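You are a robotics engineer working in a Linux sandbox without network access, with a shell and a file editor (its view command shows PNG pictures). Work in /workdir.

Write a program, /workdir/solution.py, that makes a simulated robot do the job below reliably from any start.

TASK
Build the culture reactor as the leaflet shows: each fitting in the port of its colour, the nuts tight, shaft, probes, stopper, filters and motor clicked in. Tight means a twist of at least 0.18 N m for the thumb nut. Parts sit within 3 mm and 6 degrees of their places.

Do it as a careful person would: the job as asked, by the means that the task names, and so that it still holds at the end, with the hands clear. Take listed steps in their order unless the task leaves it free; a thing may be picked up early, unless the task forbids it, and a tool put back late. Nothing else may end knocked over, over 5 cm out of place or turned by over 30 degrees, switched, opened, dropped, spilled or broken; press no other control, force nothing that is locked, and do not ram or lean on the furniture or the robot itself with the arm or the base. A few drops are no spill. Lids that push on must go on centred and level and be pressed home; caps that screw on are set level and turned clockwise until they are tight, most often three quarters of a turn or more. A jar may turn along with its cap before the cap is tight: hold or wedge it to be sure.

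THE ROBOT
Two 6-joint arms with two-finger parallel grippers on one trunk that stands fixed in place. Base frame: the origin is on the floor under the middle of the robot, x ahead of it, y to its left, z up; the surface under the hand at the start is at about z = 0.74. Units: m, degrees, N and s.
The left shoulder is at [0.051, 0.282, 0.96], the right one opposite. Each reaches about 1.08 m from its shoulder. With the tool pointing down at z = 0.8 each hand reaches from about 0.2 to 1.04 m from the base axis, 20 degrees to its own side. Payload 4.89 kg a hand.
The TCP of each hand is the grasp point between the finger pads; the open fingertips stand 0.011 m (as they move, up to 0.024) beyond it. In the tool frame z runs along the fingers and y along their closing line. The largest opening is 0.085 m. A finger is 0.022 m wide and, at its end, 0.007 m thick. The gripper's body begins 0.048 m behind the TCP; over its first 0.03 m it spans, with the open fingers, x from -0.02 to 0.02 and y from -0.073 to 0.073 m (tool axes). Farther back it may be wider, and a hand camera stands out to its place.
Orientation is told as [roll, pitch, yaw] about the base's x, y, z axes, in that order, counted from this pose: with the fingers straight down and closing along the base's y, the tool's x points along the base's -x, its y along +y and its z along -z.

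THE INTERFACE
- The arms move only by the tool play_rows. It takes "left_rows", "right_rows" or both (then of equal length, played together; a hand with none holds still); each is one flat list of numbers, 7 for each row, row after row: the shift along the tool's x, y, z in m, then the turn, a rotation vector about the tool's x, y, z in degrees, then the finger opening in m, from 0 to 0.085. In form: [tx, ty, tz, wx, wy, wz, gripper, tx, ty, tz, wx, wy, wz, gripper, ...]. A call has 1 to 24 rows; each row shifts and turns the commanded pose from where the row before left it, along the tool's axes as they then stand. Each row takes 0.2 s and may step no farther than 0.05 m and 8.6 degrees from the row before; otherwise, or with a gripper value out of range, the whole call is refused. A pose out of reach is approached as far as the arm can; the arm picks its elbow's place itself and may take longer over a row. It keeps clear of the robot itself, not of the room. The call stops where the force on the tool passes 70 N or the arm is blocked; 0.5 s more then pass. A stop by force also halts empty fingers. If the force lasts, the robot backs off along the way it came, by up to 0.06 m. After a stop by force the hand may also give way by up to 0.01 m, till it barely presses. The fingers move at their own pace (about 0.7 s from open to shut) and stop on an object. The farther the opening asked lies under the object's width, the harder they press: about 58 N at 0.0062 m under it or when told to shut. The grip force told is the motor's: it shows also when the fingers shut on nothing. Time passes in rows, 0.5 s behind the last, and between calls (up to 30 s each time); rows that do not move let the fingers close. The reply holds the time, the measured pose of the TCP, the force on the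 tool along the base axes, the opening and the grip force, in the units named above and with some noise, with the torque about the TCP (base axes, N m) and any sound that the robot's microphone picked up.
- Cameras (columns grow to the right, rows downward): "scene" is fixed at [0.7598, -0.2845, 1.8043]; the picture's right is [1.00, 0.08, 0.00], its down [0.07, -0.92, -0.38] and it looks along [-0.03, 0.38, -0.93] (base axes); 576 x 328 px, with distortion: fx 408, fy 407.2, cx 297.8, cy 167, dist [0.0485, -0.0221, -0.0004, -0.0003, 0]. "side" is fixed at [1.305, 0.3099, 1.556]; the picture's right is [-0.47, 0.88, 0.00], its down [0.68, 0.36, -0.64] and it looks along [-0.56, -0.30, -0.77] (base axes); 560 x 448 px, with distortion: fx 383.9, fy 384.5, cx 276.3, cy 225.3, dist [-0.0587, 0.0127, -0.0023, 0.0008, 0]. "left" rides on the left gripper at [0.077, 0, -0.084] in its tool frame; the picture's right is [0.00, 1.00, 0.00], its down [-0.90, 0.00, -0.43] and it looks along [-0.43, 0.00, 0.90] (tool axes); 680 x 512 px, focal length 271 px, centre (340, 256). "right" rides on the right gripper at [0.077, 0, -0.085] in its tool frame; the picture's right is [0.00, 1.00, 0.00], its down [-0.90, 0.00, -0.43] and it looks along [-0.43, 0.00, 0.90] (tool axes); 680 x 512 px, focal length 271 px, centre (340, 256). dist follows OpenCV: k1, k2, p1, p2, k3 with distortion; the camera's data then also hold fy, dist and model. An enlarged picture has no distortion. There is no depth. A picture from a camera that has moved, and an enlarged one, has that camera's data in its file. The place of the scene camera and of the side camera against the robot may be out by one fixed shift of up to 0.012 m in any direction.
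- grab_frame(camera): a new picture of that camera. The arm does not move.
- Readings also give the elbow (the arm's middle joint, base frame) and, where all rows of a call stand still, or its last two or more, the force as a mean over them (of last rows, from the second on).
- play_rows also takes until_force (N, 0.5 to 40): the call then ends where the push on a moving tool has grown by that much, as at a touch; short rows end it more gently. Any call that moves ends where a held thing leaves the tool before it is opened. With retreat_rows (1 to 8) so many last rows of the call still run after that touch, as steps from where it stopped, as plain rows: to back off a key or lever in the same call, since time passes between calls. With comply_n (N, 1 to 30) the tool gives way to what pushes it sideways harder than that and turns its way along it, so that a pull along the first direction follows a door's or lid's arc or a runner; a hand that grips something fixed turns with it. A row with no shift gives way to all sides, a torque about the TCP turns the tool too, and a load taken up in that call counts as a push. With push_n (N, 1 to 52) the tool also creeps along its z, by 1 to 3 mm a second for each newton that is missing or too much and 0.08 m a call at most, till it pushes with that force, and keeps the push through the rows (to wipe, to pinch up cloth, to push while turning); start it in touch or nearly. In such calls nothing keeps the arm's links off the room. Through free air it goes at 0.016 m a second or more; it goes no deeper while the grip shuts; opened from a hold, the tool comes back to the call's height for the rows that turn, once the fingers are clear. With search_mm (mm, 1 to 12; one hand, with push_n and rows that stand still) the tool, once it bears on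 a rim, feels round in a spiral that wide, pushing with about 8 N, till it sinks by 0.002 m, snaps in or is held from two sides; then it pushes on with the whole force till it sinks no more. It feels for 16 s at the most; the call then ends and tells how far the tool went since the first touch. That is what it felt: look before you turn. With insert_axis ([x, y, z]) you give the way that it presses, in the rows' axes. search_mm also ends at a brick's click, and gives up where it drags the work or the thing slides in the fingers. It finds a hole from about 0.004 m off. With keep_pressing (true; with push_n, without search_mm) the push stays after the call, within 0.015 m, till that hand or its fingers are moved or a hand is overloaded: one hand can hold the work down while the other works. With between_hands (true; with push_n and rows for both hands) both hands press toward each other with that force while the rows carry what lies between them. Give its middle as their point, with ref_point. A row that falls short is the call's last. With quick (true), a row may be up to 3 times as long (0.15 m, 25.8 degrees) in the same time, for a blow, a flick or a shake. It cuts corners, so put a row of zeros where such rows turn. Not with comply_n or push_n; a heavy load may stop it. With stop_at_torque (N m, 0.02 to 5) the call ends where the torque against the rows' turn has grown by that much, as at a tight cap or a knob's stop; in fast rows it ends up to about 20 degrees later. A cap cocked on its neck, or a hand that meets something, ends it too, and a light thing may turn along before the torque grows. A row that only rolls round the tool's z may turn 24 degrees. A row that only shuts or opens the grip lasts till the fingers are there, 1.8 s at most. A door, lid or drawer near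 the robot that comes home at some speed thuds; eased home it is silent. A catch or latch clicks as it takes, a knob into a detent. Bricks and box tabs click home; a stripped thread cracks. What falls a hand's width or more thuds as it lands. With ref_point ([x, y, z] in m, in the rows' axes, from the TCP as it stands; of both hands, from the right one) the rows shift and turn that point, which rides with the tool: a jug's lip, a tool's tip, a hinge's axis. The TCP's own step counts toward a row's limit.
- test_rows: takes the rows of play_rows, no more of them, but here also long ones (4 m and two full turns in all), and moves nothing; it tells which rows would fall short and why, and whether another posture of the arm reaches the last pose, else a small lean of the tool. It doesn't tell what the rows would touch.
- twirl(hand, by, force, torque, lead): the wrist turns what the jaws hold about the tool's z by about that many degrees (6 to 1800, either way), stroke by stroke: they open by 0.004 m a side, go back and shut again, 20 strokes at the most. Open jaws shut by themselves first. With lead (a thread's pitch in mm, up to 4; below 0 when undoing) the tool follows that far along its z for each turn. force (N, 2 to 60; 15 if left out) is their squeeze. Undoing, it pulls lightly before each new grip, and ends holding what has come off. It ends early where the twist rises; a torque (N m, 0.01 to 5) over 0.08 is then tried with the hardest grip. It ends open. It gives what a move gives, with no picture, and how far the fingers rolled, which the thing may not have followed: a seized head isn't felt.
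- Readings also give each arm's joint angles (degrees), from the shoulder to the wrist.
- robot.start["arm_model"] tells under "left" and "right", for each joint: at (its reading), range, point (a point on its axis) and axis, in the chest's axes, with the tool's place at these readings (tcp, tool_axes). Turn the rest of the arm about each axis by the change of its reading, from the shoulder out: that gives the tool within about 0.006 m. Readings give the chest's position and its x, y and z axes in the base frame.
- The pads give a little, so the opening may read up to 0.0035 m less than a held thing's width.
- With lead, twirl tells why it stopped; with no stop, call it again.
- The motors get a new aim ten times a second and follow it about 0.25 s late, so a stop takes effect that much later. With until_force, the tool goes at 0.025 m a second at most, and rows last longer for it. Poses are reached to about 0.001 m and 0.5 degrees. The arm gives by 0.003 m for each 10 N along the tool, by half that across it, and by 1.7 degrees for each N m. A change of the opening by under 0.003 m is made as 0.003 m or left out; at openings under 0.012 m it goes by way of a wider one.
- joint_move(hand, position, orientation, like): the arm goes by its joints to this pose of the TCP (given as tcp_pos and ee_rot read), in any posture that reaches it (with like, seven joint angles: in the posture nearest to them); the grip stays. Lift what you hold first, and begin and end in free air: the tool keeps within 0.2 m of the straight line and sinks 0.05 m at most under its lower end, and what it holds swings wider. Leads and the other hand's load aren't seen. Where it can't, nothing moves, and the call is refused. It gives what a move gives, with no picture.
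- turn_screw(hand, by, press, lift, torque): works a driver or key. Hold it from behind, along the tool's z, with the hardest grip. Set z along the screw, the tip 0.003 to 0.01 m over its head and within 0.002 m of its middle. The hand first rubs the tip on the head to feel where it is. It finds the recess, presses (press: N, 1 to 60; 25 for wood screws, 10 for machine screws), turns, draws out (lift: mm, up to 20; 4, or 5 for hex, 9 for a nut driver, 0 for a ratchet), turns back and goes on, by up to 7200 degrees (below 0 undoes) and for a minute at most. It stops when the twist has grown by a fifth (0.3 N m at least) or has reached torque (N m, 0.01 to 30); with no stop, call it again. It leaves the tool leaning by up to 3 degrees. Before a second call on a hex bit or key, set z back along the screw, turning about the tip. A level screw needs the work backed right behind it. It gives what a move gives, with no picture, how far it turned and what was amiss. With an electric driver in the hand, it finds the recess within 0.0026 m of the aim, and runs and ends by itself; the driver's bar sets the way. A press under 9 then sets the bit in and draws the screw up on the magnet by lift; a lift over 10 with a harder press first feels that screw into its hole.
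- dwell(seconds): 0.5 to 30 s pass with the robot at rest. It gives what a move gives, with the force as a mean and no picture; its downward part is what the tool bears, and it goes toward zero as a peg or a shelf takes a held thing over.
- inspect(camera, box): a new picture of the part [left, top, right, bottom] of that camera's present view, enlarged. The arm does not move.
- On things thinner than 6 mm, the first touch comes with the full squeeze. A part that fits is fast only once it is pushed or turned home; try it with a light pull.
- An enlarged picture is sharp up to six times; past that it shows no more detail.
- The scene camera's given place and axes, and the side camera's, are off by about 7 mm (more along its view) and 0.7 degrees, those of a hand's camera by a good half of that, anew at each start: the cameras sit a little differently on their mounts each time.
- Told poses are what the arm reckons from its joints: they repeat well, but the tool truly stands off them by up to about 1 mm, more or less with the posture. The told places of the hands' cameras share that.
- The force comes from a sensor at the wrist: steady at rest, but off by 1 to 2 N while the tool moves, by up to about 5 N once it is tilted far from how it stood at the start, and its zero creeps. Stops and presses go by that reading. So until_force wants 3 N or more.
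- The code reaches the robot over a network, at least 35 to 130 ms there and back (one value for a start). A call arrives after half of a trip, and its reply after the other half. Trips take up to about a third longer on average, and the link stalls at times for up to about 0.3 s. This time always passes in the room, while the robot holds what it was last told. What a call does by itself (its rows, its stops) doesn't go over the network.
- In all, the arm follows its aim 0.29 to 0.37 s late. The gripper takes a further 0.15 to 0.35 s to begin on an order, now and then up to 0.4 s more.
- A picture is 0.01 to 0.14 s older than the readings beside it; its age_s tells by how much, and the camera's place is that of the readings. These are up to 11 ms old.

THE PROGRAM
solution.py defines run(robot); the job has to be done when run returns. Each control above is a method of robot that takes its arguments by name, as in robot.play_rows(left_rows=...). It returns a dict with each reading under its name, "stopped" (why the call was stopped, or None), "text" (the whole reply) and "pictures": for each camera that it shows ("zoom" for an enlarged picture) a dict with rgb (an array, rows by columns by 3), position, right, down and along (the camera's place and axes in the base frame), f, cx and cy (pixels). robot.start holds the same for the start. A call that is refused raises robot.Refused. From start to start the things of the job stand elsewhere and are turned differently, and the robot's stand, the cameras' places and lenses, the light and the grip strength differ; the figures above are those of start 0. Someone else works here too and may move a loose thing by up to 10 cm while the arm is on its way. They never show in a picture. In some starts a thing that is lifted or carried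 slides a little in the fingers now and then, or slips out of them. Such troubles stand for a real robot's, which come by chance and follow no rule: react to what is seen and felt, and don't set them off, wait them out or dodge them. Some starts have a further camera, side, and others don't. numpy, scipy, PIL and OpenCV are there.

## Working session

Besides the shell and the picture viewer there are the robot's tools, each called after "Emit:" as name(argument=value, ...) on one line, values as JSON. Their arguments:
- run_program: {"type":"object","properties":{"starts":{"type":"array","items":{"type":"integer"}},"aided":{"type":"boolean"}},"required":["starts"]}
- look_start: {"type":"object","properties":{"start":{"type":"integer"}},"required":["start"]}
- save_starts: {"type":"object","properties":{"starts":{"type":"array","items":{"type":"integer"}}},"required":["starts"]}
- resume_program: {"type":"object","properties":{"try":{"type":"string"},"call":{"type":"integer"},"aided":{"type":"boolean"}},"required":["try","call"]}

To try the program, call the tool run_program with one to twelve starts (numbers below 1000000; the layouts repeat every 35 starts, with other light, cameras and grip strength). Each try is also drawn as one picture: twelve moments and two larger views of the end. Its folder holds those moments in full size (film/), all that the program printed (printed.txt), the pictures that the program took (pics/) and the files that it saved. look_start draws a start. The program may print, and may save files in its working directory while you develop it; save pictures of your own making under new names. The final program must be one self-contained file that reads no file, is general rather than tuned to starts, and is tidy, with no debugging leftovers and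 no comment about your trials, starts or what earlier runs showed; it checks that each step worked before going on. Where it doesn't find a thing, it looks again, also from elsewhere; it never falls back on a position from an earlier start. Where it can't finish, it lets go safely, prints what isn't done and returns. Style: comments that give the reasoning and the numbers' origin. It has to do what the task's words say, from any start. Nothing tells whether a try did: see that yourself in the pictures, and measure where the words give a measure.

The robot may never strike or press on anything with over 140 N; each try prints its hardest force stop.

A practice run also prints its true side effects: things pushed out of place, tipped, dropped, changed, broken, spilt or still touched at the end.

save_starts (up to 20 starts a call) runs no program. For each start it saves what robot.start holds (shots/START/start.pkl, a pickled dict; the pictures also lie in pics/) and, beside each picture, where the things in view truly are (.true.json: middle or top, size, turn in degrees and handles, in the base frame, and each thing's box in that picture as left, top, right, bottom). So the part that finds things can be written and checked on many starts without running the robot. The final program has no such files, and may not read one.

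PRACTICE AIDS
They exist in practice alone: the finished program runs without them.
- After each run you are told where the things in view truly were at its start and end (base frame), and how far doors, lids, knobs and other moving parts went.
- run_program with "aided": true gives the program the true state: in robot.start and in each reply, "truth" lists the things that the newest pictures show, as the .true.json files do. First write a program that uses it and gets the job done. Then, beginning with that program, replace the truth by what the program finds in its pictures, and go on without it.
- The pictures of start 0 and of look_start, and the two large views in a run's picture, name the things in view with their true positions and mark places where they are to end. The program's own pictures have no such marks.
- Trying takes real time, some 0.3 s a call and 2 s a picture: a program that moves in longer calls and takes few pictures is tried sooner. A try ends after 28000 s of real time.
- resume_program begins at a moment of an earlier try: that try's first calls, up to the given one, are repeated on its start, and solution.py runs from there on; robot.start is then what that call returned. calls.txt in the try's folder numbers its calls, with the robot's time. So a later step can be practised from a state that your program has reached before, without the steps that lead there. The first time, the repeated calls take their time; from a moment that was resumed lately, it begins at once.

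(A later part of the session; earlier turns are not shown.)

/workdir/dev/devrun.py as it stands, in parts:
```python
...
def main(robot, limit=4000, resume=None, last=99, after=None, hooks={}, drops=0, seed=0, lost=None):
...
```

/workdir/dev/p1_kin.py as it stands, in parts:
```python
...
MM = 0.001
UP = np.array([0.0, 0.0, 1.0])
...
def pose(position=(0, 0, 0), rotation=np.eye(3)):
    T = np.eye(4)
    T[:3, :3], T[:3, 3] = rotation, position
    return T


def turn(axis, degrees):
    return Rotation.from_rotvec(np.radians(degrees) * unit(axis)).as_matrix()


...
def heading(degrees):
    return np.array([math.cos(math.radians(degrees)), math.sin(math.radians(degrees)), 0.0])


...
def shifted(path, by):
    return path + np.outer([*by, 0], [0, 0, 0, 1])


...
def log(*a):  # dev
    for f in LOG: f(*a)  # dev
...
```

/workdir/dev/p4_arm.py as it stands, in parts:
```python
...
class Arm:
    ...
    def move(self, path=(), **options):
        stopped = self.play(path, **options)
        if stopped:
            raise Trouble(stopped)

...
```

```bash
cd /workdir/dev; cat devrun.py; cat p5_survey.py
```

```text
"""dev wrapper: log to file, overlays, checkpoints"""
import faulthandler, os, pickle, sys, time, traceback, glob, resource
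import p1_kin
from p7_job import *
from dv import overlay, pack
cv2.setNumThreads(1); np.set_printoptions(precision=2, suppress=True)
class Counted:
    truth = []; p = 0
    def dropped(s, f, k):
        """dev only: lets a carried part fall, to test the recovery"""
        h = next(h for h in s.job.hands if h.side + '_rows' in k); key = h.side + '_rows'
        if not h.held: s.left = None; return
        if s.left is None: s.left = s.rng.uniform(.08, .4) if s.rng.random() < s.p and h.held not in s.fell else 9
        if 'until_force' in k or 'push_n' in k: return
        rows = np.reshape(k[key], (-1, 7)).copy()
        for i, r in enumerate(rows):
            s.left -= np.linalg.norm(r[:3])
            if s.left < 0:
                rows = rows[:i + 3]; rows[i:, 6] = min(h.held.kind.width + .012, .085); s.fell.append(h.held); s.left = None
                f(**{key: rows.ravel().tolist()}); s.n += 1; r = dict(f(**{key: [0, 0, 0, 0, 0, 0, 0] * 3})); r['stopped'] = 'INDUCED: the held thing left the tool'
                return r
    def __init__(s, robot, n=0): s.r, s.n, s.start, s.Refused, s.t = robot, n, robot.start, robot.Refused, robot.start.get('t', 0)
    def __getattr__(s, name):
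        f = getattr(s.r, name)
        def call(**k):
            s.n += 1; r = s.dropped(f, k) if name == 'play_rows' and s.p else None; r = r or f(**k); s.t = r.get('t', s.t); s.truth = r.get('truth') or s.truth
            h = [l for l in r.get('text', '').split('\n') if 'heard' in l]
            if h: p1_kin.log('    ', *h)
            return r
        return call
def fresh(job):
    for h in job.hands: h.shunned = []; h.worked = []; h.misses = 0
    for t in job.world.things:
        if t.name in KINDS: t.kind = KINDS[t.name]; t.shape = t.kind.shape
        if t.name == 'base': t.shape = base_shape()
        if t.name == 'rack': t.shape = rack_shape()
    job.__dict__.setdefault('done', {})
def nut_test(job, R):
    h = job.builder
    for nut in job.world.named('thumb nut'):
        grasp = pose((0, 0, 7 * MM + tip_length(nut.kind.width)), FINGERS_DOWN)
        frames = spins(nut.T, ALL_ROUND); frames = frames[np.abs(h.linkage.joints(frames @ grasp)[0][:, 5]) < 2.3]
        T = h.stance(frames, grasp, .034, .03, nut) @ grasp
        h.go(raised(T, .025), grip=.034); h.steer(raised(T, .012)); h.steer(T); h.move(grip=0, still=3); out = []; A = h.at
        for k in range(14):
            h.play([h.aim @ pose(rotation=turn(UP, 1))], still=2); out.append('%.1f:%.2f' % (motion(A, h.at)[5], -h.torque[2]))
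            if -h.torque[2] > .3: break
        p1_kin.log('NUT', *out); h.move(grip=.034, still=2); h.rise(.04)
def main(robot, limit=4000, resume=None, last=99, after=None, hooks={}, drops=0, seed=0, lost=None):
    faulthandler.dump_traceback_later(limit, exit=True)
    tag = os.path.basename(os.getcwd()); d = '/workdir/log/%s' % tag; os.makedirs(d, exist_ok=True); f = open(d + '/log.txt', 'w'); R = Counted(robot); count = [0]
    def write(*a):
        out = []
        for x in a:
            if isinstance(x, tuple) and len(x) == 2 and isinstance(x[1], View):
                count[0] += 1; out.append('#%d' % count[0])
                c = [t for t in R.truth if t['name'].endswith(x[0].name)]
                if c and x is a[-1]:
                    part = job.world.one(x[0].name); mid = apply(x[0].T, part.shape.ball[0])
                    t = min(c, key=lambda t: np.linalg.norm(t['centre'] - mid)); out.append('true-seen %s tilt %s' % (mm(t['centre'] - mid), t['tilt']))
                im = overlay(x[1], [x[0]], [t for t in job.world.things if t.name != x[0].name]); cv2.imwrite('%s/%03d.jpg' % (d, count[0]), im, [1, 85])
                pickle.dump((a[0], x[0].name, x[0].T, pack(x[1]), state(), R.truth), open('%s/v%03d.pkl' % (d, count[0]), 'wb'))
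            elif isinstance(x, list) and x and isinstance(x[0], View):
                pickle.dump(([pack(v) for v in x], state()), open('%s/sv%d.pkl' % (d, job.surveys), 'wb'))
            else: out.append(str(x))
        print('%d/%.0fs' % (R.n, R.t), *out, file=f, flush=True)
    def state(): return [(t.name, t.T, t.lost, t.carrier and job.world.things.index(t.carrier)) for t in job.world.things]
    def attach(r):
        job.robot = r
        for h in job.hands: h.robot = r
    p1_kin.LOG[:] = [write]; first = 0
    if resume:
        job, first, R.n = pickle.load(open('/workdir/log/%s.pkl' % resume, 'rb')); fresh(job); attach(R)
    if resume and lost:
        for h in job.hands: h.read(robot.start); h.aim, h.grip = h.at, min(h.opening, OPEN)
        for t in job.world.named(lost):
            if t not in job.fitted: t.lost, t.carrier, t.T = True, None, np.eye(4)
    if not resume: job = Job(R)
    import random; R.job, R.p, R.rng, R.fell, R.left = job, drops, random.Random(tag + str(seed)), [], None
    try:
        for k, stage in list(enumerate(job.stages()))[first:last + 1]:
            write('== stage', k, getattr(stage, 'args', [''])[0], 'cpu %.0f' % time.process_time())
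            try: stage()
            except Trouble as e:
                write('FAILED', e)
                if not drops or k < 6: raise
                for h in job.hands:
                    if h.held: job.put_down(h)
                for t in job.world.things:
                    if t.lost: t.lost, t.carrier, t.T = False, job.world.things[0], np.eye(4); job.fitted.append(t)
            if k in hooks: hooks[k](job, R)
            attach(None); pickle.dump((job, k + 1, R.n), open('%s/%d.pkl' % (d, k + 1), 'wb')); attach(R)
        if after: after(job, R)
        if last == 99: job.stand_back(); write('DONE')
    except Exception: write(traceback.format_exc()[-900:])
    write('end cpu %.0f mem %d' % (time.process_time(), resource.getrusage(0).ru_maxrss / 1024))
from p4_arm import *


# ---------------------------------------------------------------- finding things on the bench

class Plan:
    """Several pictures laid over each other as seen from above. Only what lies at the chosen height coincides."""
    CELL = 3 * MM

    def __init__(self, views, low=(0.15, -0.65), high=(1.4, 0.7)):
        self.views, self.low = views, np.array(low[:2])
        self.size = tuple(int(n) for n in (np.array(high[:2]) - self.low) / self.CELL)
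        self.chromas, self.layers = [view.chroma() for view in views], {}

    def laid(self, images, z):
        """The images, one for each view, on the level z, and where each of them reaches."""
        maps, masks = [], []
        for view, image in zip(self.views, images):
            lens = np.array([[view.f, 0, view.centre[0]], [0, view.f, view.centre[1]], [0, 0, 1]])
            level = np.array([[self.CELL, 0, self.low[0]], [0, self.CELL, self.low[1]], [0, 0, z], [0, 0, 1]])
            H = lens @ inverse(view.T)[:3] @ level
            ahead = np.add.outer(H[2, 1] * np.arange(self.size[1]), H[2, 0] * np.arange(self.size[0])) + H[2, 2] > 0
            both = cv2.warpPerspective(np.dstack([image, np.ones(image.shape[:2], np.float32)]), H, self.size,
                                       flags=cv2.INTER_LINEAR | cv2.WARP_INVERSE_MAP)
            maps.append(both[..., :-1])
            masks.append((both[..., -1:] > 0.99) & ahead[..., None])
        return np.array(maps), np.array(masks)

    def mean(self, images, z):
        maps, masks = self.laid(images, z)
        return (maps * masks).sum(0) / np.maximum(masks.sum(0), min(2, len(maps))).astype(np.float32)

    def colour(self, name, z):
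        """How much each place looks like that colour; 'bench' is any bluish, 'other' any other colour."""
        if (name, z) not in self.layers:
            if name in COLOURS:
                images = [np.exp(-((c - np.float32(COLOURS[name])) ** 2).sum(2) / 0.18) for c in self.chromas]
            else:
                # The bench fills over a fifth of what a camera has seen, and each camera has its own cast.
                blues = [(view.arm, c[..., 1] - c[..., 0]) for view, c in zip(self.views, self.chromas)]
                least = {arm: np.percentile([b[::8, ::8] for a, b in blues if a is arm], 85) - 0.15 for arm, _ in blues}
                images = [((blue > least[arm]) == (name == 'bench')).astype(np.float32) for arm, blue in blues]
            self.layers[name, z] = self.mean([cv2.GaussianBlur(i, (0, 0), 1.5) for i in images], z)[..., 0]
        return self.layers[name, z]

    def grain(self, z):
        """As View.grain, for edges that lie on that level."""
        if z not in self.layers:
            maps, masks = self.laid([view.blurred(0.9) for view in self.views], z)
            total, count = 0, 0
            for image, mask in zip(maps, masks):
                mask = cv2.erode(mask.astype(np.uint8), np.ones((3, 3)))[..., None]
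                total, count = total + edge_grain(image, 0.05) * mask, count + mask
            self.layers[z] = cv2.GaussianBlur(total / np.maximum(count, 2).astype(np.float32), (0, 0), 0.7)
        return self.layers[z]

    def cell(self, point):
        return (np.asarray(point)[..., :2] - self.low) / self.CELL

    def point(self, cell):
        return np.asarray(cell) * self.CELL + self.low

    def hunt(self, marks, yaws, allowed):
        """The best place and turn for a pattern. `marks(yaw)` lists its (map, offset, weight)."""
        x, y, w, h = cv2.boundingRect(allowed.astype(np.uint8))
        best = -np.inf, None
        for yaw in yaws:
            score = np.zeros((h, w), np.float32)
            for layer, offset, weight in marks(yaw):
                middle = np.array([x + (w - 1) / 2, y + (h - 1) / 2]) + np.round(offset[:2] / self.CELL)
                cv2.scaleAdd(cv2.getRectSubPix(layer, (w, h), middle), weight, score, score)
            _, top, _, (u, v) = cv2.minMaxLoc(score, allowed[y:y + h, x:x + w].astype(np.uint8))
            if top > best[0]:
                best = top, standing(*self.point((x + u, y + v)), yaw=yaw)
        return best[1]

    def hunt_colours(self, spots, yaws, allowed):
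        def marks(yaw):
            return [(self.colour(colour, round(TABLE + p[2], 3)), turn(UP, yaw) @ p, 1 / len(spots)) for p, colour in spots]
        return self.hunt(marks, yaws, allowed)

    def hunt_outline(self, corners, z, yaws, allowed):
        """As above, for a polygon of edges on one level."""
        grain = cv2.split(self.grain(z))
        sides = list(zip(corners, np.roll(corners, -1, 0)))
        points = [(a + (b - a) * k, bearing(b - a) + 90) for a, b in sides
                  for k in np.linspace(0.1, 0.9, round(np.linalg.norm(b - a) / 0.012))]

        def marks(yaw):
            return [(grain[k], turn(UP, yaw)[:2, :2] @ p, heading(2 * (normal + yaw))[k] / len(points))
                    for p, normal in points for k in (0, 1)]
        return self.hunt(marks, yaws, allowed)

    def area(self, polygon, grown=0.0):
        mask = np.zeros(self.size[::-1], np.uint8)
        cv2.fillConvexPoly(mask, cv2.convexHull(np.round(self.cell(polygon)).astype(np.int32)), 1)
        if grown > 0:
            return cv2.distanceTransform(1 - mask, cv2.DIST_L2, 3) * self.CELL <= grown
        return cv2.distanceTransform(mask, cv2.DIST_L2, 3) * self.CELL > -grown

    def bench(self):
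        """The corners of the rectangle round the large bluish patches."""
        blue = cv2.morphologyEx((self.colour('bench', TABLE) > 0.6).astype(np.uint8), cv2.MORPH_OPEN, np.ones((7, 7)))
        patches, _ = cv2.findContours(blue, cv2.RETR_EXTERNAL, cv2.CHAIN_APPROX_SIMPLE)
        least = max(map(cv2.contourArea, patches)) / 12
        return self.point(cv2.boxPoints(cv2.minAreaRect(np.concatenate([p for p in patches if cv2.contourArea(p) > least]))))

    def clutter(self, known, shelves):
        """Places on the shelves with edges that the known things do not account for, strongest first."""
        images, places = [], []
        for view in self.views:
            plain = plain_parts(view, shelves[0], known)
            detail = ((view.blurred(0.6) - view.blurred(2.4)) ** 2).sum(2)  # shadows are too soft to show in this
            image = np.dstack([plain * detail / (detail + 0.1 + 10 * np.median(detail[::4, ::4])), plain])
            images.append(cv2.GaussianBlur(image, (0, 0), 1.2))
        for shelf in shelves:
            z, allowed = shelf[0, 2], self.area(shelf)
            maps, masks = self.laid(images, z + 0.012)
            edges, seen = cv2.split(cv2.GaussianBlur((maps * masks).sum(0), (0, 0), 8 * MM / self.CELL))
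            density = edges / np.maximum(seen, 1.5)
            if shelf is shelves[0]:  # neither the bench's grain counts, nor lines of 0.2 m or more along its sides
                floor = np.median(density[allowed & (seen > 0.5)])
                for side in unit(np.diff(cv2.boxPoints(cv2.minAreaRect(np.float32(shelf[:, :2])))[:3], axis=0)):
                    ruler = cv2.line(np.zeros((67, 67), np.uint8), *np.int32(33.5 + np.outer((33, -33), side)).tolist(), 1)
                    density -= np.maximum(cv2.morphologyEx(density, cv2.MORPH_OPEN, ruler) - floor, 0)
            peaks = (density == cv2.dilate(density, np.ones((11, 11)))) & (density > floor + 0.15) & allowed
            places += [(density[v, u] - floor, np.r_[self.point((u, v)), z]) for v, u in np.argwhere(peaks)]
        self.strengths = sorted([round(float(s), 2) for s, _ in places], reverse=True)  # dev
        return [place for _, place in sorted(places, key=lambda place: -place[0])]


def plain_parts(view, bench, known):
    """Where the picture ought to show no edges: on the bench beside the known things, and on their broad tops."""
    plain = np.zeros(view.rgb.shape[:2], np.uint8)

    def paint(points, value):
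        points = points[apply(inverse(view.T), points)[:, 2] > 0.03]
        if len(points):
            hull = cv2.convexHull(view.project(points).astype(np.int32))
            cv2.polylines(cv2.fillConvexPoly(plain, hull, value), [hull], True, 0, 3)
    paint(bench, 1)
    for thing in sorted(known, key=lambda thing: (thing.shelf if thing.name in SHELVES else thing.skin)[:, 2].max()):
        paint(thing.skin, 0)
        if thing.name in SHELVES:
            paint(thing.shelf, 1)
            holes = [shift_grid(r, r / 4) + (x, y, z) for x, y, z, r in thing.shape.rims]
            for points in holes + [p for p in thing.shape.pieces if p[:, 2].max() > (SHELVES[thing.name] + 1) * MM]:
                paint(apply(thing.T, points), 0)
    for points in view.hand.shape.pieces:
        paint(apply(view.hand.T, points), 0)
    return cv2.erode(plain, np.ones((11, 11))).astype(np.float32)


BIG = ('base', 'rack', 'leaflet', 'head plate', 'holder')  # in the order in which they are hunted


def rectangle(length, width):
    return np.array([(-1, -1), (1, -1), (1, 1), (-1, 1)]) * [length / 2, width / 2]


def leaflet_spots():
    """Paper along the sheet's lower edge, bench before it and beside its ends."""
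    along = np.linspace(-0.2, 0.2, 11)
    spots = [((x, 0.008, 0), 'other') for x in along] + [((x, -0.008, 0), 'bench') for x in along]
    for x, y in itertools.product((-1, 1), (0.02, 0.06, 0.1, 0.14)):
        spots += [((x * 0.2, y, 0), 'other'), ((x * 0.22, y, 0), 'bench')]
    return [(np.array(p), colour) for p, colour in spots]


def hunt_big_things(views, world, lost):
    """Finds the large things roughly. Gives each in one piece with all that it carries."""
    plan, side = Plan(views), bearing(world.bench[1] - world.bench[0])
    squarely = [side + quarter + skew for quarter in (0, 90, 180, 270) for skew in (-6, -3, 0, 3, 6)]
    free, wholes = plan.area(world.bench), []
    for thing in world.apart_from(*lost):
        if thing.name in BIG and not thing.carrier:
            free[plan.area(thing.skin, 0.005)] = False

    def hunt(whole, others, allowed):
        """Hunts it by what stands out most, then turns and shifts it till its outline fits. Tells how well."""
        bright = [spot for spot in whole.shape.spots if spot[1] not in ('black', 'gasket')]
        spots = bright or whole.shape.spots  # the head plate hides the gasket
        if whole.name == 'leaflet':  # the bench's own edge looks much like the sheet's, so that is left out
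            T = plan.hunt_colours(leaflet_spots(), squarely, allowed & plan.area(world.bench, -0.08))
            yaws, reach = (-1.5, 0, 1.5), 12 * MM
        elif len(spots) < 12:
            low, high = whole.shape.box
            T = plan.hunt_outline(rectangle(*(high - low)[:2]), TABLE + high[2], range(0, 180, 4), allowed)
            yaws, reach = (-2, 0, 2, 178, 180, 182), 6 * MM
        else:
            T = plan.hunt_colours(spots, range(0, 360, 6), allowed)
            yaws, reach = ((-4, 0, 4), 6 * MM) if bright else (range(0, 360, 5), 2 * MM)
        near = [view for view in views if view.inside(view.project(whole.moved(T).skin)).mean() > 0.1]
        whole.T = best_poses(whole, spins(T, yaws), near, others, shift_grid(reach, 2 * MM), 2 * MM)[0]
        return loose_agreement(whole, near, others, 8 * MM, 2 * MM)
    for thing in lost:
        (whole, others), allowed, trials = world.whole(thing), free.copy(), []
        for _ in range(4):  # what looks most like it may be something else
            trials.append((hunt(whole, [t for t in others if not t.lost], allowed), whole.T))
            allowed[plan.area(whole.T[None, :3, 3], 0.04)] = False
            if trials[-1][0] > 0.5:
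                break
        score, whole.T = max(trials, key=lambda trial: trial[0])
        log('  hunt', thing.name, *['%.2f' % trial[0] for trial in trials])  # dev
        thing.lost = score < 0.35
        if not thing.lost:
            world.move(thing, whole.T)
            wholes.append(whole)
            free[plan.area(whole.skin, 0.01)] = False
    return wholes


def align_cameras(views, things):
    """Finds roughly how far the two cameras sit aside on their mounts: by as much as makes all pictures show
    each thing in one place. An offset of the camera shows as the opposite shift of the thing."""
    step, arms = 2 * MM, list({view.arm: None for view in views})
    field = np.mgrid[:1, -18:19, -18:19][::-1].reshape(3, -1).T * step
    asides, shifts = shift_grid(0.018, step), shift_grid(0.016, step)
    unlikely = 0.01 * (np.linalg.norm(asides, axis=1) / 0.005) ** 2  # against metres of outline that fit
    total = -np.add.outer(unlikely, unlikely)
    for thing in things:
        scores = {arm: np.zeros((len(shifts), len(asides)), np.float32) for arm in arms}
        for view in views:
            score, length = agreement(thing, [view], [t for t in things if t is not thing], field, step)
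            seen = shifts[:, None] - asides @ view.T[:3, :3].T
            scores[view.arm] += sample(np.float32(length * score.reshape(37, 37)), seen[..., :2] / step + 18)
        total += functools.reduce(np.maximum, map(np.add.outer, *scores.values()))
    for arm, k in zip(arms, np.unravel_index(total.argmax(), total.shape)):
        arm.camera_fix = arm.camera_fix @ pose(asides[k])


def find_big_things(views, world):
    """Checks the large things, and looks for those that are lost."""
    things = [thing for thing in map(world.one, BIG) if thing.lost or not thing.carrier]
    for thing in things:
        thing.carrier = None
        if not thing.lost and thing.name != 'leaflet':
            whole, others = world.whole(thing)
            score, length = agreement(whole, views, others, tolerance=1.5 * MM)
            log('  check', thing.name, '%.2f' % score[0], mm(length))  # dev
            thing.lost = score[0] < 0.2
    lost = [thing for thing in things if thing.lost]
    if world.bench is None:
        world.bench = Plan(views).bench()
        align_cameras(views, [whole for whole in hunt_big_things(views, world, lost) if whole.name != 'leaflet'])
        world.bench = Plan(views).bench()
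    wholes = hunt_big_things(views, world, lost)
    arms = [] if len(lost) < len(BIG) else list({view.arm: None for view in views})  # few things tell too little
    for _ in range(3 if arms else 1):  # a camera that sits far out along its view is only caught step by step
        refine({whole: freedom(5 * MM, yaw=3) for whole in wholes}, views, [], np.array([8, 6, 4, 2.5, 1.5, 1]) * MM, arms)
    for whole in wholes:
        world.move(world.one(whole.name), whole.T)


def poses_on(place, kind, tilts):
    """The part's poses with its middle over the place and its lowest point on that level: for each tilt of its
    axis, turned all round in steps that move its outline by some 6 mm."""
    step = next(a for a in (15, 10, 6, 4) if math.radians(a) * kind.shape.ball[1] < 6 * MM or a == 4)
    poses = []
    for tilt in tilts:
        upright = not 5 < tilt < 175
        for spin in range(0, 1 if upright else kind.period or 1, 20):
            rest = kind.rest(tilt, spin)
            poses += [standing(*place, yaw) @ rest for yaw in range(0, kind.period or step if upright else 360, step)]
    return poses


def nearest_views(views, point, others, count):
    """The views that show the point best."""
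    def shows(view):
        return view.inside(view.project(point), 0.025 / view.pixel(point)) and view.unhidden(point[None], others)[0]
    return sorted(filter(shows, views), key=lambda view: angle(view.T[:3, 3] - point, UP))[:count]


def credible(thing, views, others):
    """How far a good fit may be believed, from 0 to 1. Only an upright part can reach into another thing: in a
    hole. And a lying rod fits any long edge, but then it fits as well when shifted along by half its length."""
    if thing.tilt < 15:
        return 1
    depths = [t.shape.distance(apply(inverse(t.T), thing.skin), MM).min() for t in others if not t.lost]
    if min(thing.skin[:, 2].min() - TABLE, *depths, 0) < -4 * MM:
        return 0
    if thing.tilt > 155:
        return 1
    shifts = np.outer((0, 0.5, -0.5), thing.kind.length * thing.T[:3, 2])
    here, *along = agreement(thing, views, others, shifts, 0.8 * MM)[0]
    return np.clip(3 * (1 - max(along) / max(here, 0.01)), 0, 1)


def evidence(thing, views, others):
    """How much speaks for a part: what its agreement has over that of a wrong part on the same spot, weighted by
    the length of its outline."""
    score, length = agreement(thing, views, others, tolerance=0.6 * MM)
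    return (score[0] * credible(thing, views, others) - 0.25) * math.sqrt(length)


def fit_part(name, poses, views, others, reach, leaning=False):
    """The part in the best of the poses, shifted by up to `reach`. A rough fit may favour the wrong tilt, so the
    best poses of each tilt are refined. A leaning part may also tilt further and lie higher."""
    model, trials = Thing(name, KINDS[name].shape, poses[0]), []
    for _, group in itertools.groupby(poses, lambda T: round(T[2, 2], 3)):
        group = list(group)
        step = max(1.5 * MM, reach / 16) / (2 if len(group) == 1 else 1)  # end-on, one rim is easily taken for the next
        for T in best_poses(model, group, views, others, shift_grid(reach, step), 0.8 * step)[:min(len(group) // 8 + 1, 4)]:
            trials.append(model.moved(T))
            room = freedom(2 * MM, 3 * MM, 6, 6) if leaning else freedom(2 * MM, yaw=6)
            refine({trials[-1]: room}, views, others, (3 * MM, 2 * MM, 1 * MM) if leaning else (2 * MM, 1 * MM))
    return max(trials, key=lambda trial: evidence(trial, views, others))


def holes_for(thing, world):
    """The free holes that the part could stand in: what they are in, and its pose there."""
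    rack, holder = world.one('rack'), world.one('holder')
    if thing.name == 'filter':  # on its cone, 10 mm from its end
        return [(holder, holder.T @ pose(np.array([x, 0, HOLDER_TOP - 10]) * MM)) for x, _ in HOLDER_HOLES]
    taken = [t.T[:3, 3] for t in world.things if t.carrier is rack and not t.lost]
    holes = [rack.T @ rack_place(name) for name in RACK if thing.name in RACK]
    return [(rack, T) for T in holes if all(flat_distance(T[:3, 3], place) > 0.01 for place in taken)]


def find_small_parts(views, world, loose):
    """Checks the loose parts, and looks for those that are lost: where they last were, in holes, and on the bench
    as the kit is laid out. Gives those that it found."""
    def trial(name, poses, point, reach, carrier=None):
        near = nearest_views(views, point, known, 3)
        seen = fit_part(name, poses, near, known, reach)
        seen.carrier = carrier
        return evidence(seen, near, known), seen

    def in_place(thing, carrier, T):
        return trial(thing.name, [T], thing.moved(T).middle + thing.shape.ball[1] * UP, 3 * MM, carrier)
    known = [t for t in world.things[1:] if not t.lost and t not in loose]
    for thing in loose:
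        thing.lost = thing.lost or in_place(thing, None, thing.T)[0] < 0.03
    wanted = [t for t in world.things if t.lost and t.name not in BIG]
    known, plan = [t for t in world.things[1:] if not t.lost], Plan(views)
    trials = [in_place(t, *where) for t in wanted for where in [(t.carrier, t.T), *holes_for(t, world)]]
    for place, name in itertools.product(plan.clutter(known, world.shelves()[:1])[:30], {t.name for t in wanted}):
        kind = KINDS[name]
        poses = poses_on(place, kind, kind.rests[:1] if name in RACK else [kind.tilt])
        trials.append(trial(name, poses, place + 0.012 * UP, max(16 * MM, kind.length / 2)))
    trials = sorted([trial for trial in trials if trial[0] > 0.03], key=lambda trial: -trial[0])

    @functools.cache
    def apart(a, b):
        return a.shape.distance(apply(inverse(a.T), b.middle[None]), 0.01)[0] > 8 * MM

    def consistent(first):
        chosen = []
        for gain, seen in [first, *trials]:
            missing = sum(t.name == seen.name for t in wanted) - sum(t.name == seen.name for _, t in chosen)
            if missing and all(apart(other, seen) for _, other in chosen):
                chosen.append((gain, seen))
        return chosen
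    # The hub of an impeller may fit the sleeve better than the sleeve does, so it is the sum that counts.
    for gain, seen in max(map(consistent, trials), key=lambda chosen: sum(gain for gain, _ in chosen), default=[]):
        thing = next(t for t in wanted if t.lost and t.name == seen.name)
        thing.T, thing.carrier, thing.lost = seen.T, seen.carrier, False
        log('  found', thing.name, mm(thing.middle), 'tilt %.0f gain %.3f' % (thing.tilt, gain))  # dev
    return [t for t in wanted if not t.lost]
```

```bash
cd /workdir/dev; cp /workdir/solution.py /workdir/tmp/fallback_042.py
cat > exp3.py <<'EOF'
"""dev: the model's base pose is put off, as if the base had been moved"""
import os, random
import p1_kin
from p7_job import *
def hooks():
    tag = os.path.basename(os.getcwd()); rng = random.Random(tag); out = {}
    for lo, hi, far in ((1, 4, 60), (5, 8, 40), (9, 14, 16), (15, 17, 14)):
        k = rng.randint(lo, hi); d = rng.uniform(8, far); way = rng.uniform(0, 360); yaw = rng.uniform(-1, 1) * d / 4
        def hook(job, R, d=d, way=way, yaw=yaw):
            T = shifted(job.base.T @ pose(rotation=turn(UP, yaw)), d * MM * heading(way))
            job.world.move(job.base, T); p1_kin.log('CORRUPT %.0f mm %.1f deg' % (d, yaw))
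        out[k] = hook
    return out
EOF
cat > /workdir/solution.py <<'EOF'
import sys; sys.path.insert(0,'/workdir/dev')
import devrun, exp3
def run(robot): devrun.main(robot, 4200, hooks=exp3.hooks())
EOF
./py -c "import exp3; print(exp3.hooks().keys())"
```

```text
dict_keys([1, 8, 14, 17])
```

Emit:
run_program(starts=[176,169,172,173,175,197])

```text
start 176: the program ran to its end; ended at 1877 s after 1088 calls; force stops 0; side effects: none; picture: runs/043_start176/film.png
truly, at the start (base frame, m): reactor base middle [0.922, 0.058, 0.806], turned -131.0 degrees; steel impeller middle [0.805, 0.38, 0.75], turned 133.0 degrees; spacer sleeve middle [0.728, 0.228, 0.75], turned -129.0 degrees; plastic impeller middle [0.608, 0.029, 0.75], turned -80.0 degrees; drive coupling middle [0.629, 0.215, 0.749], turned -161.0 degrees; head plate middle [1.063, 0.184, 0.752], turned 130.0 degrees; air pipe middle [0.797, -0.076, 0.804], turned -139.0 degrees; vent condenser middle [0.8, -0.01, 0.787], turned -139.0 degrees; stirrer shaft middle [0.763, -0.107, 0.804], turned -139.0 degrees; thumb nut middle [0.886, 0.292, 0.749], turned 101.0 degrees; thumb nut middle [0.848, 0.26, 0.749], turned -50.0 degrees; thumb nut middle [0.629, 0.12, 0.749], turned -70.0 degrees; acidity probe middle [0.765, -0.04, 0.799], turned -139.0 degrees; oxygen probe middle [0.832, -0.046, 0.799], turned -139.0 degrees; temperature probe middle [0.731, -0.071, 0.794], turned -139.0 degrees; blanking stopper middle [0.537, -0.181, 0.749], turned -97.0 degrees
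truly, at the end (base frame, m): reactor base middle [0.815, 0.149, 0.806], turned -131.0 degrees; steel impeller middle [0.815, 0.15, 0.795], turned 118.0 degrees; spacer sleeve middle [0.815, 0.149, 0.814], turned -127.0 degrees; plastic impeller middle [0.812, 0.148, 0.834], turned -151.0 degrees; drive coupling middle [0.815, 0.149, 0.883], turned -164.0 degrees; head plate middle [0.825, 0.141, 0.862], turned -132.0 degrees; air pipe middle [0.839, 0.176, 0.848], turned 147.0 degrees; vent condenser middle [0.804, 0.184, 0.866], turned -92.0 degrees; stirrer shaft middle [0.815, 0.149, 0.828], turned -116.0 degrees; thumb nut middle [0.823, 0.223, 0.865], turned 100.0 degrees; thumb nut middle [0.743, 0.132, 0.865], turned -76.0 degrees; thumb nut middle [0.87, 0.101, 0.865], turned 139.0 degrees; acidity probe middle [0.791, 0.123, 0.848], turned 158.0 degrees; oxygen probe middle [0.826, 0.116, 0.848], turned -92.0 degrees; temperature probe middle [0.85, 0.142, 0.853], turned -1.0 degrees; blanking stopper middle [0.78, 0.157, 0.866], turned -151.0 degrees
plastic impeller, attempt 1: the stirrer shaft is not where it was
thumb nut, attempt 1: the thumb nut is not where it was
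temperature probe, attempt 1: the head plate is not where it was
filter, attempt 1: the vent condenser is not where it was

start 169: the program ran to its end; ended at 1871 s after 1077 calls; force stops 0; side effects: none; picture: runs/043_start169/film.png
truly, at the start (base frame, m): reactor base middle [0.784, 0.177, 0.806], turned -128.0 degrees; steel impeller middle [0.813, 0.432, 0.75], turned -124.0 degrees; spacer sleeve middle [0.902, 0.498, 0.75], turned 165.0 degrees; plastic impeller middle [0.918, 0.005, 0.75], turned -109.0 degrees; drive coupling middle [0.563, -0.082, 0.749], turned 130.0 degrees; head plate middle [0.986, 0.26, 0.752], turned -131.0 degrees; air pipe middle [0.694, -0.063, 0.804], turned -136.0 degrees; vent condenser middle [0.694, 0.003, 0.787], turned -136.0 degrees; stirrer shaft middle [0.661, -0.095, 0.804], turned -136.0 degrees; thumb nut middle [0.802, 0.354, 0.749], turned -72.0 degrees; thumb nut middle [0.885, 0.411, 0.749], turned -5.0 degrees; thumb nut middle [0.571, 0.182, 0.749], turned -172.0 degrees; acidity probe middle [0.661, -0.029, 0.799], turned -136.0 degrees; oxygen probe middle [0.727, -0.032, 0.799], turned -136.0 degrees; temperature probe middle [0.628, -0.06, 0.794], turned -136.0 degrees; blanking stopper middle [0.606, -0.009, 0.749], turned -56.0 degrees
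truly, at the end (base frame, m): reactor base middle [0.784, 0.177, 0.806], turned -128.0 degrees; steel impeller middle [0.784, 0.177, 0.795], turned -142.0 degrees; spacer sleeve middle [0.785, 0.177, 0.814], turned 135.0 degrees; plastic impeller middle [0.787, 0.178, 0.834], turned 21.0 degrees; drive coupling middle [0.784, 0.177, 0.883], turned 152.0 degrees; head plate middle [0.795, 0.169, 0.862], turned -128.0 degrees; air pipe middle [0.807, 0.206, 0.848], turned -88.0 degrees; vent condenser middle [0.771, 0.211, 0.866], turned -78.0 degrees; stirrer shaft middle [0.784, 0.177, 0.828], turned -118.0 degrees; thumb nut middle [0.788, 0.251, 0.865], turned -110.0 degrees; thumb nut middle [0.713, 0.155, 0.865], turned 81.0 degrees; thumb nut middle [0.843, 0.131, 0.865], turned 151.0 degrees; acidity probe middle [0.762, 0.149, 0.848], turned -16.0 degrees; oxygen probe middle [0.798, 0.144, 0.848], turned -68.0 degrees; temperature probe middle [0.82, 0.172, 0.853], turned 153.0 degrees; blanking stopper middle [0.749, 0.182, 0.866], turned 9.0 degrees
plastic impeller, attempt 1: the stirrer shaft is not where it was
head plate, attempt 1: the fingers did not close on the head plate as they should
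thumb nut, attempt 1: the base is not where it was
acidity probe, attempt 1: the head plate is not where it was
filter, attempt 1: the air pipe is not where it was

start 172: the program ran to its end; ended at 1656 s after 986 calls; force stops 0; side effects: none; picture: runs/043_start172/film.png
truly, at the start (base frame, m): reactor base middle [0.803, 0.209, 0.806], turned -135.0 degrees; steel impeller middle [0.807, 0.421, 0.75], turned -79.0 degrees; spacer sleeve middle [0.679, 0.296, 0.75], turned 141.0 degrees; plastic impeller middle [0.462, 0.121, 0.75], turned -38.0 degrees; drive coupling middle [0.597, -0.061, 0.749], turned 142.0 degrees; head plate middle [0.971, 0.341, 0.752], turned -134.0 degrees; air pipe middle [0.697, 0.007, 0.804], turned -126.0 degrees; vent condenser middle [0.685, 0.073, 0.787], turned -126.0 degrees; stirrer shaft middle [0.67, -0.03, 0.804], turned -126.0 degrees; thumb nut middle [0.948, 0.491, 0.749], turned -2.0 degrees; thumb nut middle [0.884, 0.502, 0.749], turned -154.0 degrees; thumb nut middle [0.638, 0.274, 0.749], turned 62.0 degrees; acidity probe middle [0.658, 0.035, 0.799], turned -126.0 degrees; oxygen probe middle [0.724, 0.045, 0.799], turned -126.0 degrees; temperature probe middle [0.631, -0.002, 0.794], turned -126.0 degrees; blanking stopper middle [0.474, 0.054, 0.749], turned -51.0 degrees
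truly, at the end (base frame, m): reactor base middle [0.803, 0.208, 0.806], turned -135.0 degrees; steel impeller middle [0.803, 0.209, 0.795], turned -109.0 degrees; spacer sleeve middle [0.803, 0.209, 0.814], turned 132.0 degrees; plastic impeller middle [0.806, 0.208, 0.834], turned -15.0 degrees; drive coupling middle [0.803, 0.208, 0.883], turned -140.0 degrees; head plate middle [0.813, 0.199, 0.862], turned -135.0 degrees; air pipe middle [0.829, 0.234, 0.848], turned -75.0 degrees; vent condenser middle [0.794, 0.243, 0.866], turned 166.0 degrees; stirrer shaft middle [0.803, 0.208, 0.828], turned -103.0 degrees; thumb nut middle [0.73, 0.195, 0.865], turned -69.0 degrees; thumb nut middle [0.815, 0.281, 0.865], turned 155.0 degrees; thumb nut middle [0.855, 0.156, 0.865], turned 16.0 degrees; acidity probe middle [0.778, 0.183, 0.848], turned 155.0 degrees; oxygen probe middle [0.813, 0.173, 0.848], turned -68.0 degrees; temperature probe middle [0.838, 0.199, 0.853], turned -164.0 degrees; blanking stopper middle [0.769, 0.217, 0.866], turned -156.0 degrees
plastic impeller, attempt 1: the stirrer shaft is not where it was
drive coupling, attempt 1: the stirrer shaft is not where it was
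temperature probe, attempt 1: the head plate is not where it was
filter, attempt 1: the vent condenser is not where it was

start 173: the program ran to its end; ended at 2097 s after 1088 calls; force stops 0; side effects: bio head is still touched; picture: runs/043_start173/film.png
truly, at the start (base frame, m): reactor base middle [0.911, 0.208, 0.806], turned -116.0 degrees; steel impeller middle [0.783, 0.33, 0.75], turned -123.0 degrees; spacer sleeve middle [0.734, 0.257, 0.75], turned -155.0 degrees; plastic impeller middle [0.836, 0.379, 0.75], turned 40.0 degrees; drive coupling middle [0.821, -0.129, 0.749], turned -28.0 degrees; head plate middle [1.059, 0.518, 0.752], turned 21.0 degrees; air pipe middle [0.815, -0.004, 0.804], turned -120.0 degrees; vent condenser middle [0.796, 0.06, 0.787], turned -120.0 degrees; stirrer shaft middle [0.793, -0.044, 0.804], turned -120.0 degrees; thumb nut middle [0.652, 0.348, 0.749], turned 35.0 degrees; thumb nut middle [1.061, 0.317, 0.749], turned 64.0 degrees; thumb nut middle [0.941, 0.419, 0.749], turned 93.0 degrees; acidity probe middle [0.774, 0.02, 0.799], turned -120.0 degrees; oxygen probe middle [0.838, 0.036, 0.799], turned -120.0 degrees; temperature probe middle [0.751, -0.02, 0.794], turned -120.0 degrees; blanking stopper middle [0.628, 0.271, 0.749], turned -126.0 degrees
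truly, at the end (base frame, m): reactor base middle [0.845, 0.227, 0.806], turned -114.0 degrees; steel impeller middle [0.846, 0.227, 0.795], turned -130.0 degrees; spacer sleeve middle [0.845, 0.227, 0.814], turned -160.0 degrees; plastic impeller middle [0.848, 0.228, 0.834], turned 26.0 degrees; drive coupling middle [0.821, -0.129, 0.749], turned -28.0 degrees; head plate middle [0.839, 0.306, 0.961], turned 69.0 degrees; air pipe middle [0.815, -0.004, 0.804], turned -120.0 degrees; vent condenser middle [0.796, 0.06, 0.787], turned -120.0 degrees; stirrer shaft middle [0.845, 0.227, 0.828], turned -105.0 degrees; thumb nut middle [0.652, 0.348, 0.749], turned 35.0 degrees; thumb nut middle [1.061, 0.317, 0.749], turned 64.0 degrees; thumb nut middle [0.941, 0.419, 0.749], turned 93.0 degrees; acidity probe middle [0.774, 0.02, 0.799], turned -120.0 degrees; oxygen probe middle [0.838, 0.036, 0.799], turned -120.0 degrees; temperature probe middle [0.751, -0.02, 0.794], turned -120.0 degrees; blanking stopper middle [0.628, 0.271, 0.749], turned -126.0 degrees
head plate, attempt 1: the base is not where it was
head plate, attempt 2: the base is not where it was
head plate, attempt 3: the base is not where it was
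head plate, attempt 4: the base is not where it was
head plate, attempt 5: the base is not where it was
head plate, attempt 6: the base is not where it was
head plate, attempt 7: the base is not where it was
head plate, attempt 8: the base is not where it was

start 175: the program ran to its end; ended at 2196 s after 1270 calls; force stops 0; side effects: none; picture: runs/043_start175/film.png
truly, at the start (base frame, m): reactor base middle [0.712, 0.087, 0.806], turned -1.0 degrees; steel impeller middle [0.74, -0.07, 0.75], turned -89.0 degrees; spacer sleeve middle [0.83, 0.215, 0.75], turned 26.0 degrees; plastic impeller middle [0.528, 0.193, 0.75], turned 4.0 degrees; drive coupling middle [0.512, -0.107, 0.749], turned 177.0 degrees; head plate middle [1.033, 0.065, 0.752], turned -116.0 degrees; air pipe middle [0.467, -0.042, 0.804], turned -173.0 degrees; vent condenser middle [0.507, 0.011, 0.787], turned -173.0 degrees; stirrer shaft middle [0.422, -0.048, 0.804], turned -173.0 degrees; thumb nut middle [0.648, 0.232, 0.749], turned -79.0 degrees; thumb nut middle [0.911, 0.295, 0.749], turned -115.0 degrees; thumb nut middle [0.744, 0.214, 0.749], turned 106.0 degrees; acidity probe middle [0.461, 0.005, 0.799], turned -173.0 degrees; oxygen probe middle [0.513, -0.036, 0.799], turned -173.0 degrees; temperature probe middle [0.415, -0.001, 0.794], turned -173.0 degrees; blanking stopper middle [0.28, -0.067, 0.749], turned -132.0 degrees
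truly, at the end (base frame, m): reactor base middle [0.712, 0.087, 0.806], turned -1.0 degrees; steel impeller middle [0.713, 0.086, 0.795], turned -79.0 degrees; spacer sleeve middle [0.712, 0.086, 0.814], turned -10.0 degrees; plastic impeller middle [0.716, 0.087, 0.834], turned -2.0 degrees; drive coupling middle [0.712, 0.087, 0.883], turned -166.0 degrees; head plate middle [0.712, 0.099, 0.862], turned -2.0 degrees; air pipe middle [0.676, 0.088, 0.848], turned -145.0 degrees; vent condenser middle [0.693, 0.056, 0.866], turned 2.0 degrees; stirrer shaft middle [0.712, 0.087, 0.828], turned -152.0 degrees; thumb nut middle [0.714, 0.161, 0.865], turned 121.0 degrees; thumb nut middle [0.772, 0.043, 0.865], turned -22.0 degrees; thumb nut middle [0.651, 0.045, 0.865], turned 64.0 degrees; acidity probe middle [0.748, 0.085, 0.848], turned 110.0 degrees; oxygen probe middle [0.731, 0.117, 0.848], turned -177.0 degrees; temperature probe middle [0.695, 0.118, 0.853], turned -129.0 degrees; blanking stopper middle [0.729, 0.055, 0.866], turned -80.0 degrees
plastic impeller, attempt 1: the stirrer shaft is not where it was
head plate, attempt 1: the head plate slipped out of the fingers
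thumb nut, attempt 1: the base is not where it was
thumb nut, attempt 1: the thumb nut slipped out of the fingers
vent condenser, attempt 1: the vent condenser slipped out of the fingers
vent condenser, attempt 2: the head plate is not where it was
motor, attempt 1: the head plate is not where it was

start 197: the program ran to its end; ended at 2016 s after 1083 calls; force stops 0; side effects: none; picture: runs/043_start197/film.png
truly, at the start (base frame, m): reactor base middle [0.787, -0.085, 0.806], turned -178.0 degrees; steel impeller middle [0.602, -0.232, 0.75], turned 95.0 degrees; spacer sleeve middle [0.557, 0.028, 0.75], turned -114.0 degrees; plastic impeller middle [0.903, 0.101, 0.75], turned -172.0 degrees; drive coupling middle [0.636, 0.105, 0.749], turned -142.0 degrees; head plate middle [1.006, -0.124, 0.752], turned -1.0 degrees; air pipe middle [0.562, -0.156, 0.804], turned 171.0 degrees; vent condenser middle [0.615, -0.116, 0.787], turned 171.0 degrees; stirrer shaft middle [0.516, -0.149, 0.804], turned 171.0 degrees; thumb nut middle [0.741, 0.048, 0.749], turned 164.0 degrees; thumb nut middle [0.724, 0.108, 0.749], turned -49.0 degrees; thumb nut middle [0.975, 0.089, 0.749], turned 176.0 degrees; acidity probe middle [0.569, -0.109, 0.799], turned 171.0 degrees; oxygen probe middle [0.607, -0.163, 0.799], turned 171.0 degrees; temperature probe middle [0.524, -0.101, 0.794], turned 171.0 degrees; blanking stopper middle [0.666, 0.061, 0.749], turned 110.0 degrees
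truly, at the end (base frame, m): reactor base middle [0.787, -0.085, 0.806], turned -178.0 degrees; steel impeller middle [0.787, -0.085, 0.795], turned 96.0 degrees; spacer sleeve middle [0.787, -0.085, 0.814], turned -128.0 degrees; plastic impeller middle [0.786, -0.088, 0.834], turned -108.0 degrees; drive coupling middle [0.787, -0.085, 0.883], turned -160.0 degrees; head plate middle [0.787, -0.099, 0.862], turned -178.0 degrees; air pipe middle [0.823, -0.085, 0.848], turned -127.0 degrees; vent condenser middle [0.804, -0.054, 0.866], turned -139.0 degrees; stirrer shaft middle [0.787, -0.085, 0.828], turned 173.0 degrees; thumb nut middle [0.79, -0.159, 0.865], turned 107.0 degrees; thumb nut middle [0.846, -0.041, 0.865], turned -94.0 degrees; thumb nut middle [0.725, -0.045, 0.865], turned 88.0 degrees; acidity probe middle [0.751, -0.087, 0.848], turned 100.0 degrees; oxygen probe middle [0.77, -0.117, 0.848], turned 72.0 degrees; temperature probe middle [0.806, -0.116, 0.853], turned 161.0 degrees; blanking stopper middle [0.768, -0.055, 0.866], turned 150.0 degrees
plastic impeller, attempt 1: the stirrer shaft is not where it was
thumb nut, attempt 1: the base is not where it was
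blanking stopper, attempt 1: the head plate is not where it was
filter, attempt 1: the air pipe is not where it was
```

```bash
cd /workdir/log; ls | tail -8; grep -n "CORRUPT\|stage\|TROUBLE\|hunt\|check\|survey\|^[0-9/s]* base\|sight\|FAILED\|put down" 043_start173/log.txt | cut -c1-260 | tail -70
```

```text
041_start168
043_start169
043_start172
043_start173
043_start175
043_start176
043_start197
rp_042_start176
13:46/61s   hunt holder 0.78
25:46/61s survey [('rack', [794.8, 7.9]), ('base', [911.1, 208.4]), ('leafl', [1239.1, 204.0]), ('holde', [675.5, 124.0]), ('head ', [1059.7, 518.8])]  []
27:46/61s == stage 1 stirrer shaft cpu 58
64:87/157s base [911.1, 208.2, 740.0] -116.15 ([-0.1, -0.2, 0.0], [0.0, 0.0, -0.1]) agree 0.73 0.53 ([1.0, 0.4, -2.5], [0.0, 0.0, 0.2]) #7
69:110/199s base [844.8, 227.5, 740.0] -114.27 ([-0.8, 0.3, -0.0], [0.0, 0.0, 1.9]) agree 0.75 0.56 ([0.5, -0.3, -2.5], [-0.0, 0.2, 0.1]) #8 #9 #10 #11 #12
78:127/222s sight base ([0.3, 0.1, 0.0], [0.0, 0.0, 0.1]) agree 0.70 of 197 #16
91:136/234s == stage 2 steel impeller cpu 73
101:152/258s sight stirrer shaft ([-0.4, -0.5, 0.0], [0.0, 0.0, 0.0]) agree 0.84 of 322 #21
110:159/269s == stage 3 spacer sleeve cpu 76
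120:176/293s sight stirrer shaft ([0.2, 0.3, 0.0], [0.0, 0.0, -0.0]) agree 0.66 of 397 #26
129:183/304s == stage 4 plastic impeller cpu 78
139:201/328s sight stirrer shaft ([-0.1, 0.0, 0.0], [0.0, 0.0, 0.0]) agree 0.63 of 474 #31
148:208/339s CORRUPT 23 mm 0.8 deg
149:208/339s == stage 5 head plate cpu 81
158:229/384s sight base ([-0.4, 0.1, -0.0], [0.0, 0.0, -0.0]) agree 0.02 of 38 #36
159:229/384s TROUBLE the base is not where it was
160:274/451s   check rack 0.49 895.7
161:274/451s   check head plate 0.82 36.9
162:274/451s   check holder 0.78 282.9
163:274/451s   hunt base 0.47 0.01 0.02 0.01
165:287/483s survey [('rack', [794.8, 7.9]), ('base', [845.5, 227.5]), ('leafl', [1239.1, 204.0]), ('holde', [675.5, 124.0]), ('head ', [833.3, 306.3])] LOST ['thumb nut']
178:327/572s TROUBLE the base is not where it was
179:369/636s   check rack 0.56 969.7
180:369/636s   check head plate 0.81 39.7
181:369/636s   check holder 0.76 194.3
182:369/636s   hunt base 0.45 0.02 0.04 0.05
184:382/670s survey [('rack', [794.8, 7.9]), ('base', [845.1, 227.7]), ('leafl', [1239.1, 204.0]), ('holde', [675.5, 124.0]), ('head ', [833.1, 307.8])]  []
193:413/736s TROUBLE the base is not where it was
194:443/790s   check rack 0.42 780.7
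195:443/790s   check head plate 0.76 58.0
196:443/790s   check holder 0.80 308.7
197:443/790s   hunt base 0.43 0.03 0.02 0.05
200:456/823s survey [('rack', [794.8, 7.9]), ('base', [845.5, 227.6]), ('leafl', [1239.1, 204.0]), ('holde', [675.5, 124.0]), ('head ', [834.7, 307.0])]  []
207:480/865s TROUBLE the base is not where it was
208:525/931s   check rack 0.50 877.7
209:525/931s   check head plate 0.69 37.3
210:525/931s   check holder 0.72 250.7
211:525/931s   hunt base 0.46 0.03 0.01 0.02
214:538/963s survey [('rack', [794.8, 7.9]), ('base', [845.3, 228.0]), ('leafl', [1239.1, 204.0]), ('holde', [675.5, 124.0]), ('head ', [834.7, 308.5])]  []
220:560/1001s TROUBLE the base is not where it was
221:590/1052s   check rack 0.60 850.7
222:590/1052s   check head plate 0.65 58.0
223:590/1052s   check holder 0.78 266.0
224:590/1052s   hunt base 0.28 0.03 0.03 0.04
228:603/1082s survey [('rack', [794.8, 7.9]), ('base', [845.3, 228.0]), ('leafl', [1239.1, 204.0]), ('holde', [675.5, 124.0]), ('head ', [835.5, 308.9])] LOST ['base']
249:690/1264s   check rack 0.50 939.2
250:690/1264s   check head plate 0.58 40.2
251:690/1264s   check holder 0.76 299.5
252:690/1264s   hunt base 0.46 0.02 0.01 0.03
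255:703/1296s survey [('rack', [794.8, 7.9]), ('base', [845.5, 227.9]), ('leafl', [1239.1, 204.0]), ('holde', [675.5, 124.0]), ('head ', [837.5, 309.5])]  []
275:794/1458s   check base 0.55 1277.6
276:794/1458s   check rack 0.54 907.3
277:794/1458s   check head plate 0.53 36.9
278:794/1458s   check holder 0.70 219.9
287:807/1480s survey [('rack', [794.8, 7.9]), ('base', [845.5, 227.9]), ('leafl', [1239.1, 204.0]), ('holde', [675.5, 124.0]), ('head ', [837.6, 310.8])]  []
318:892/1700s TROUBLE the base is not where it was
319:919/1750s   check rack 0.51 820.5
320:919/1750s   check head plate 0.57 65.2
321:919/1750s   check holder 0.81 424.5
322:919/1750s   hunt base 0.38 0.04 0.05 0.05
324:932/1782s survey [('rack', [794.8, 7.9]), ('base', [845.9, 229.1]), ('leafl', [1239.1, 204.0]), ('holde', [675.5, 124.0]), ('head ', [837.1, 312.2])] LOST ['thumb nut']
347:994/1930s TROUBLE the base is not where it was
348:1039/1997s   check rack 0.48 893.1
349:1039/1997s   check head plate 0.51 36.9
350:1039/1997s   check holder 0.78 279.4
351:1039/1997s   hunt base 0.52
355:1052/2024s survey [('rack', [794.8, 7.9]), ('base', [845.6, 227.4]), ('leafl', [1239.1, 204.0]), ('holde', [675.5, 124.0]), ('head ', [838.6, 311.4])]  []
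369:1088/2097s TROUBLE the base is not where it was
370:1088/2097s FAILED the head plate could not be fitted
373:    try: stage()
```

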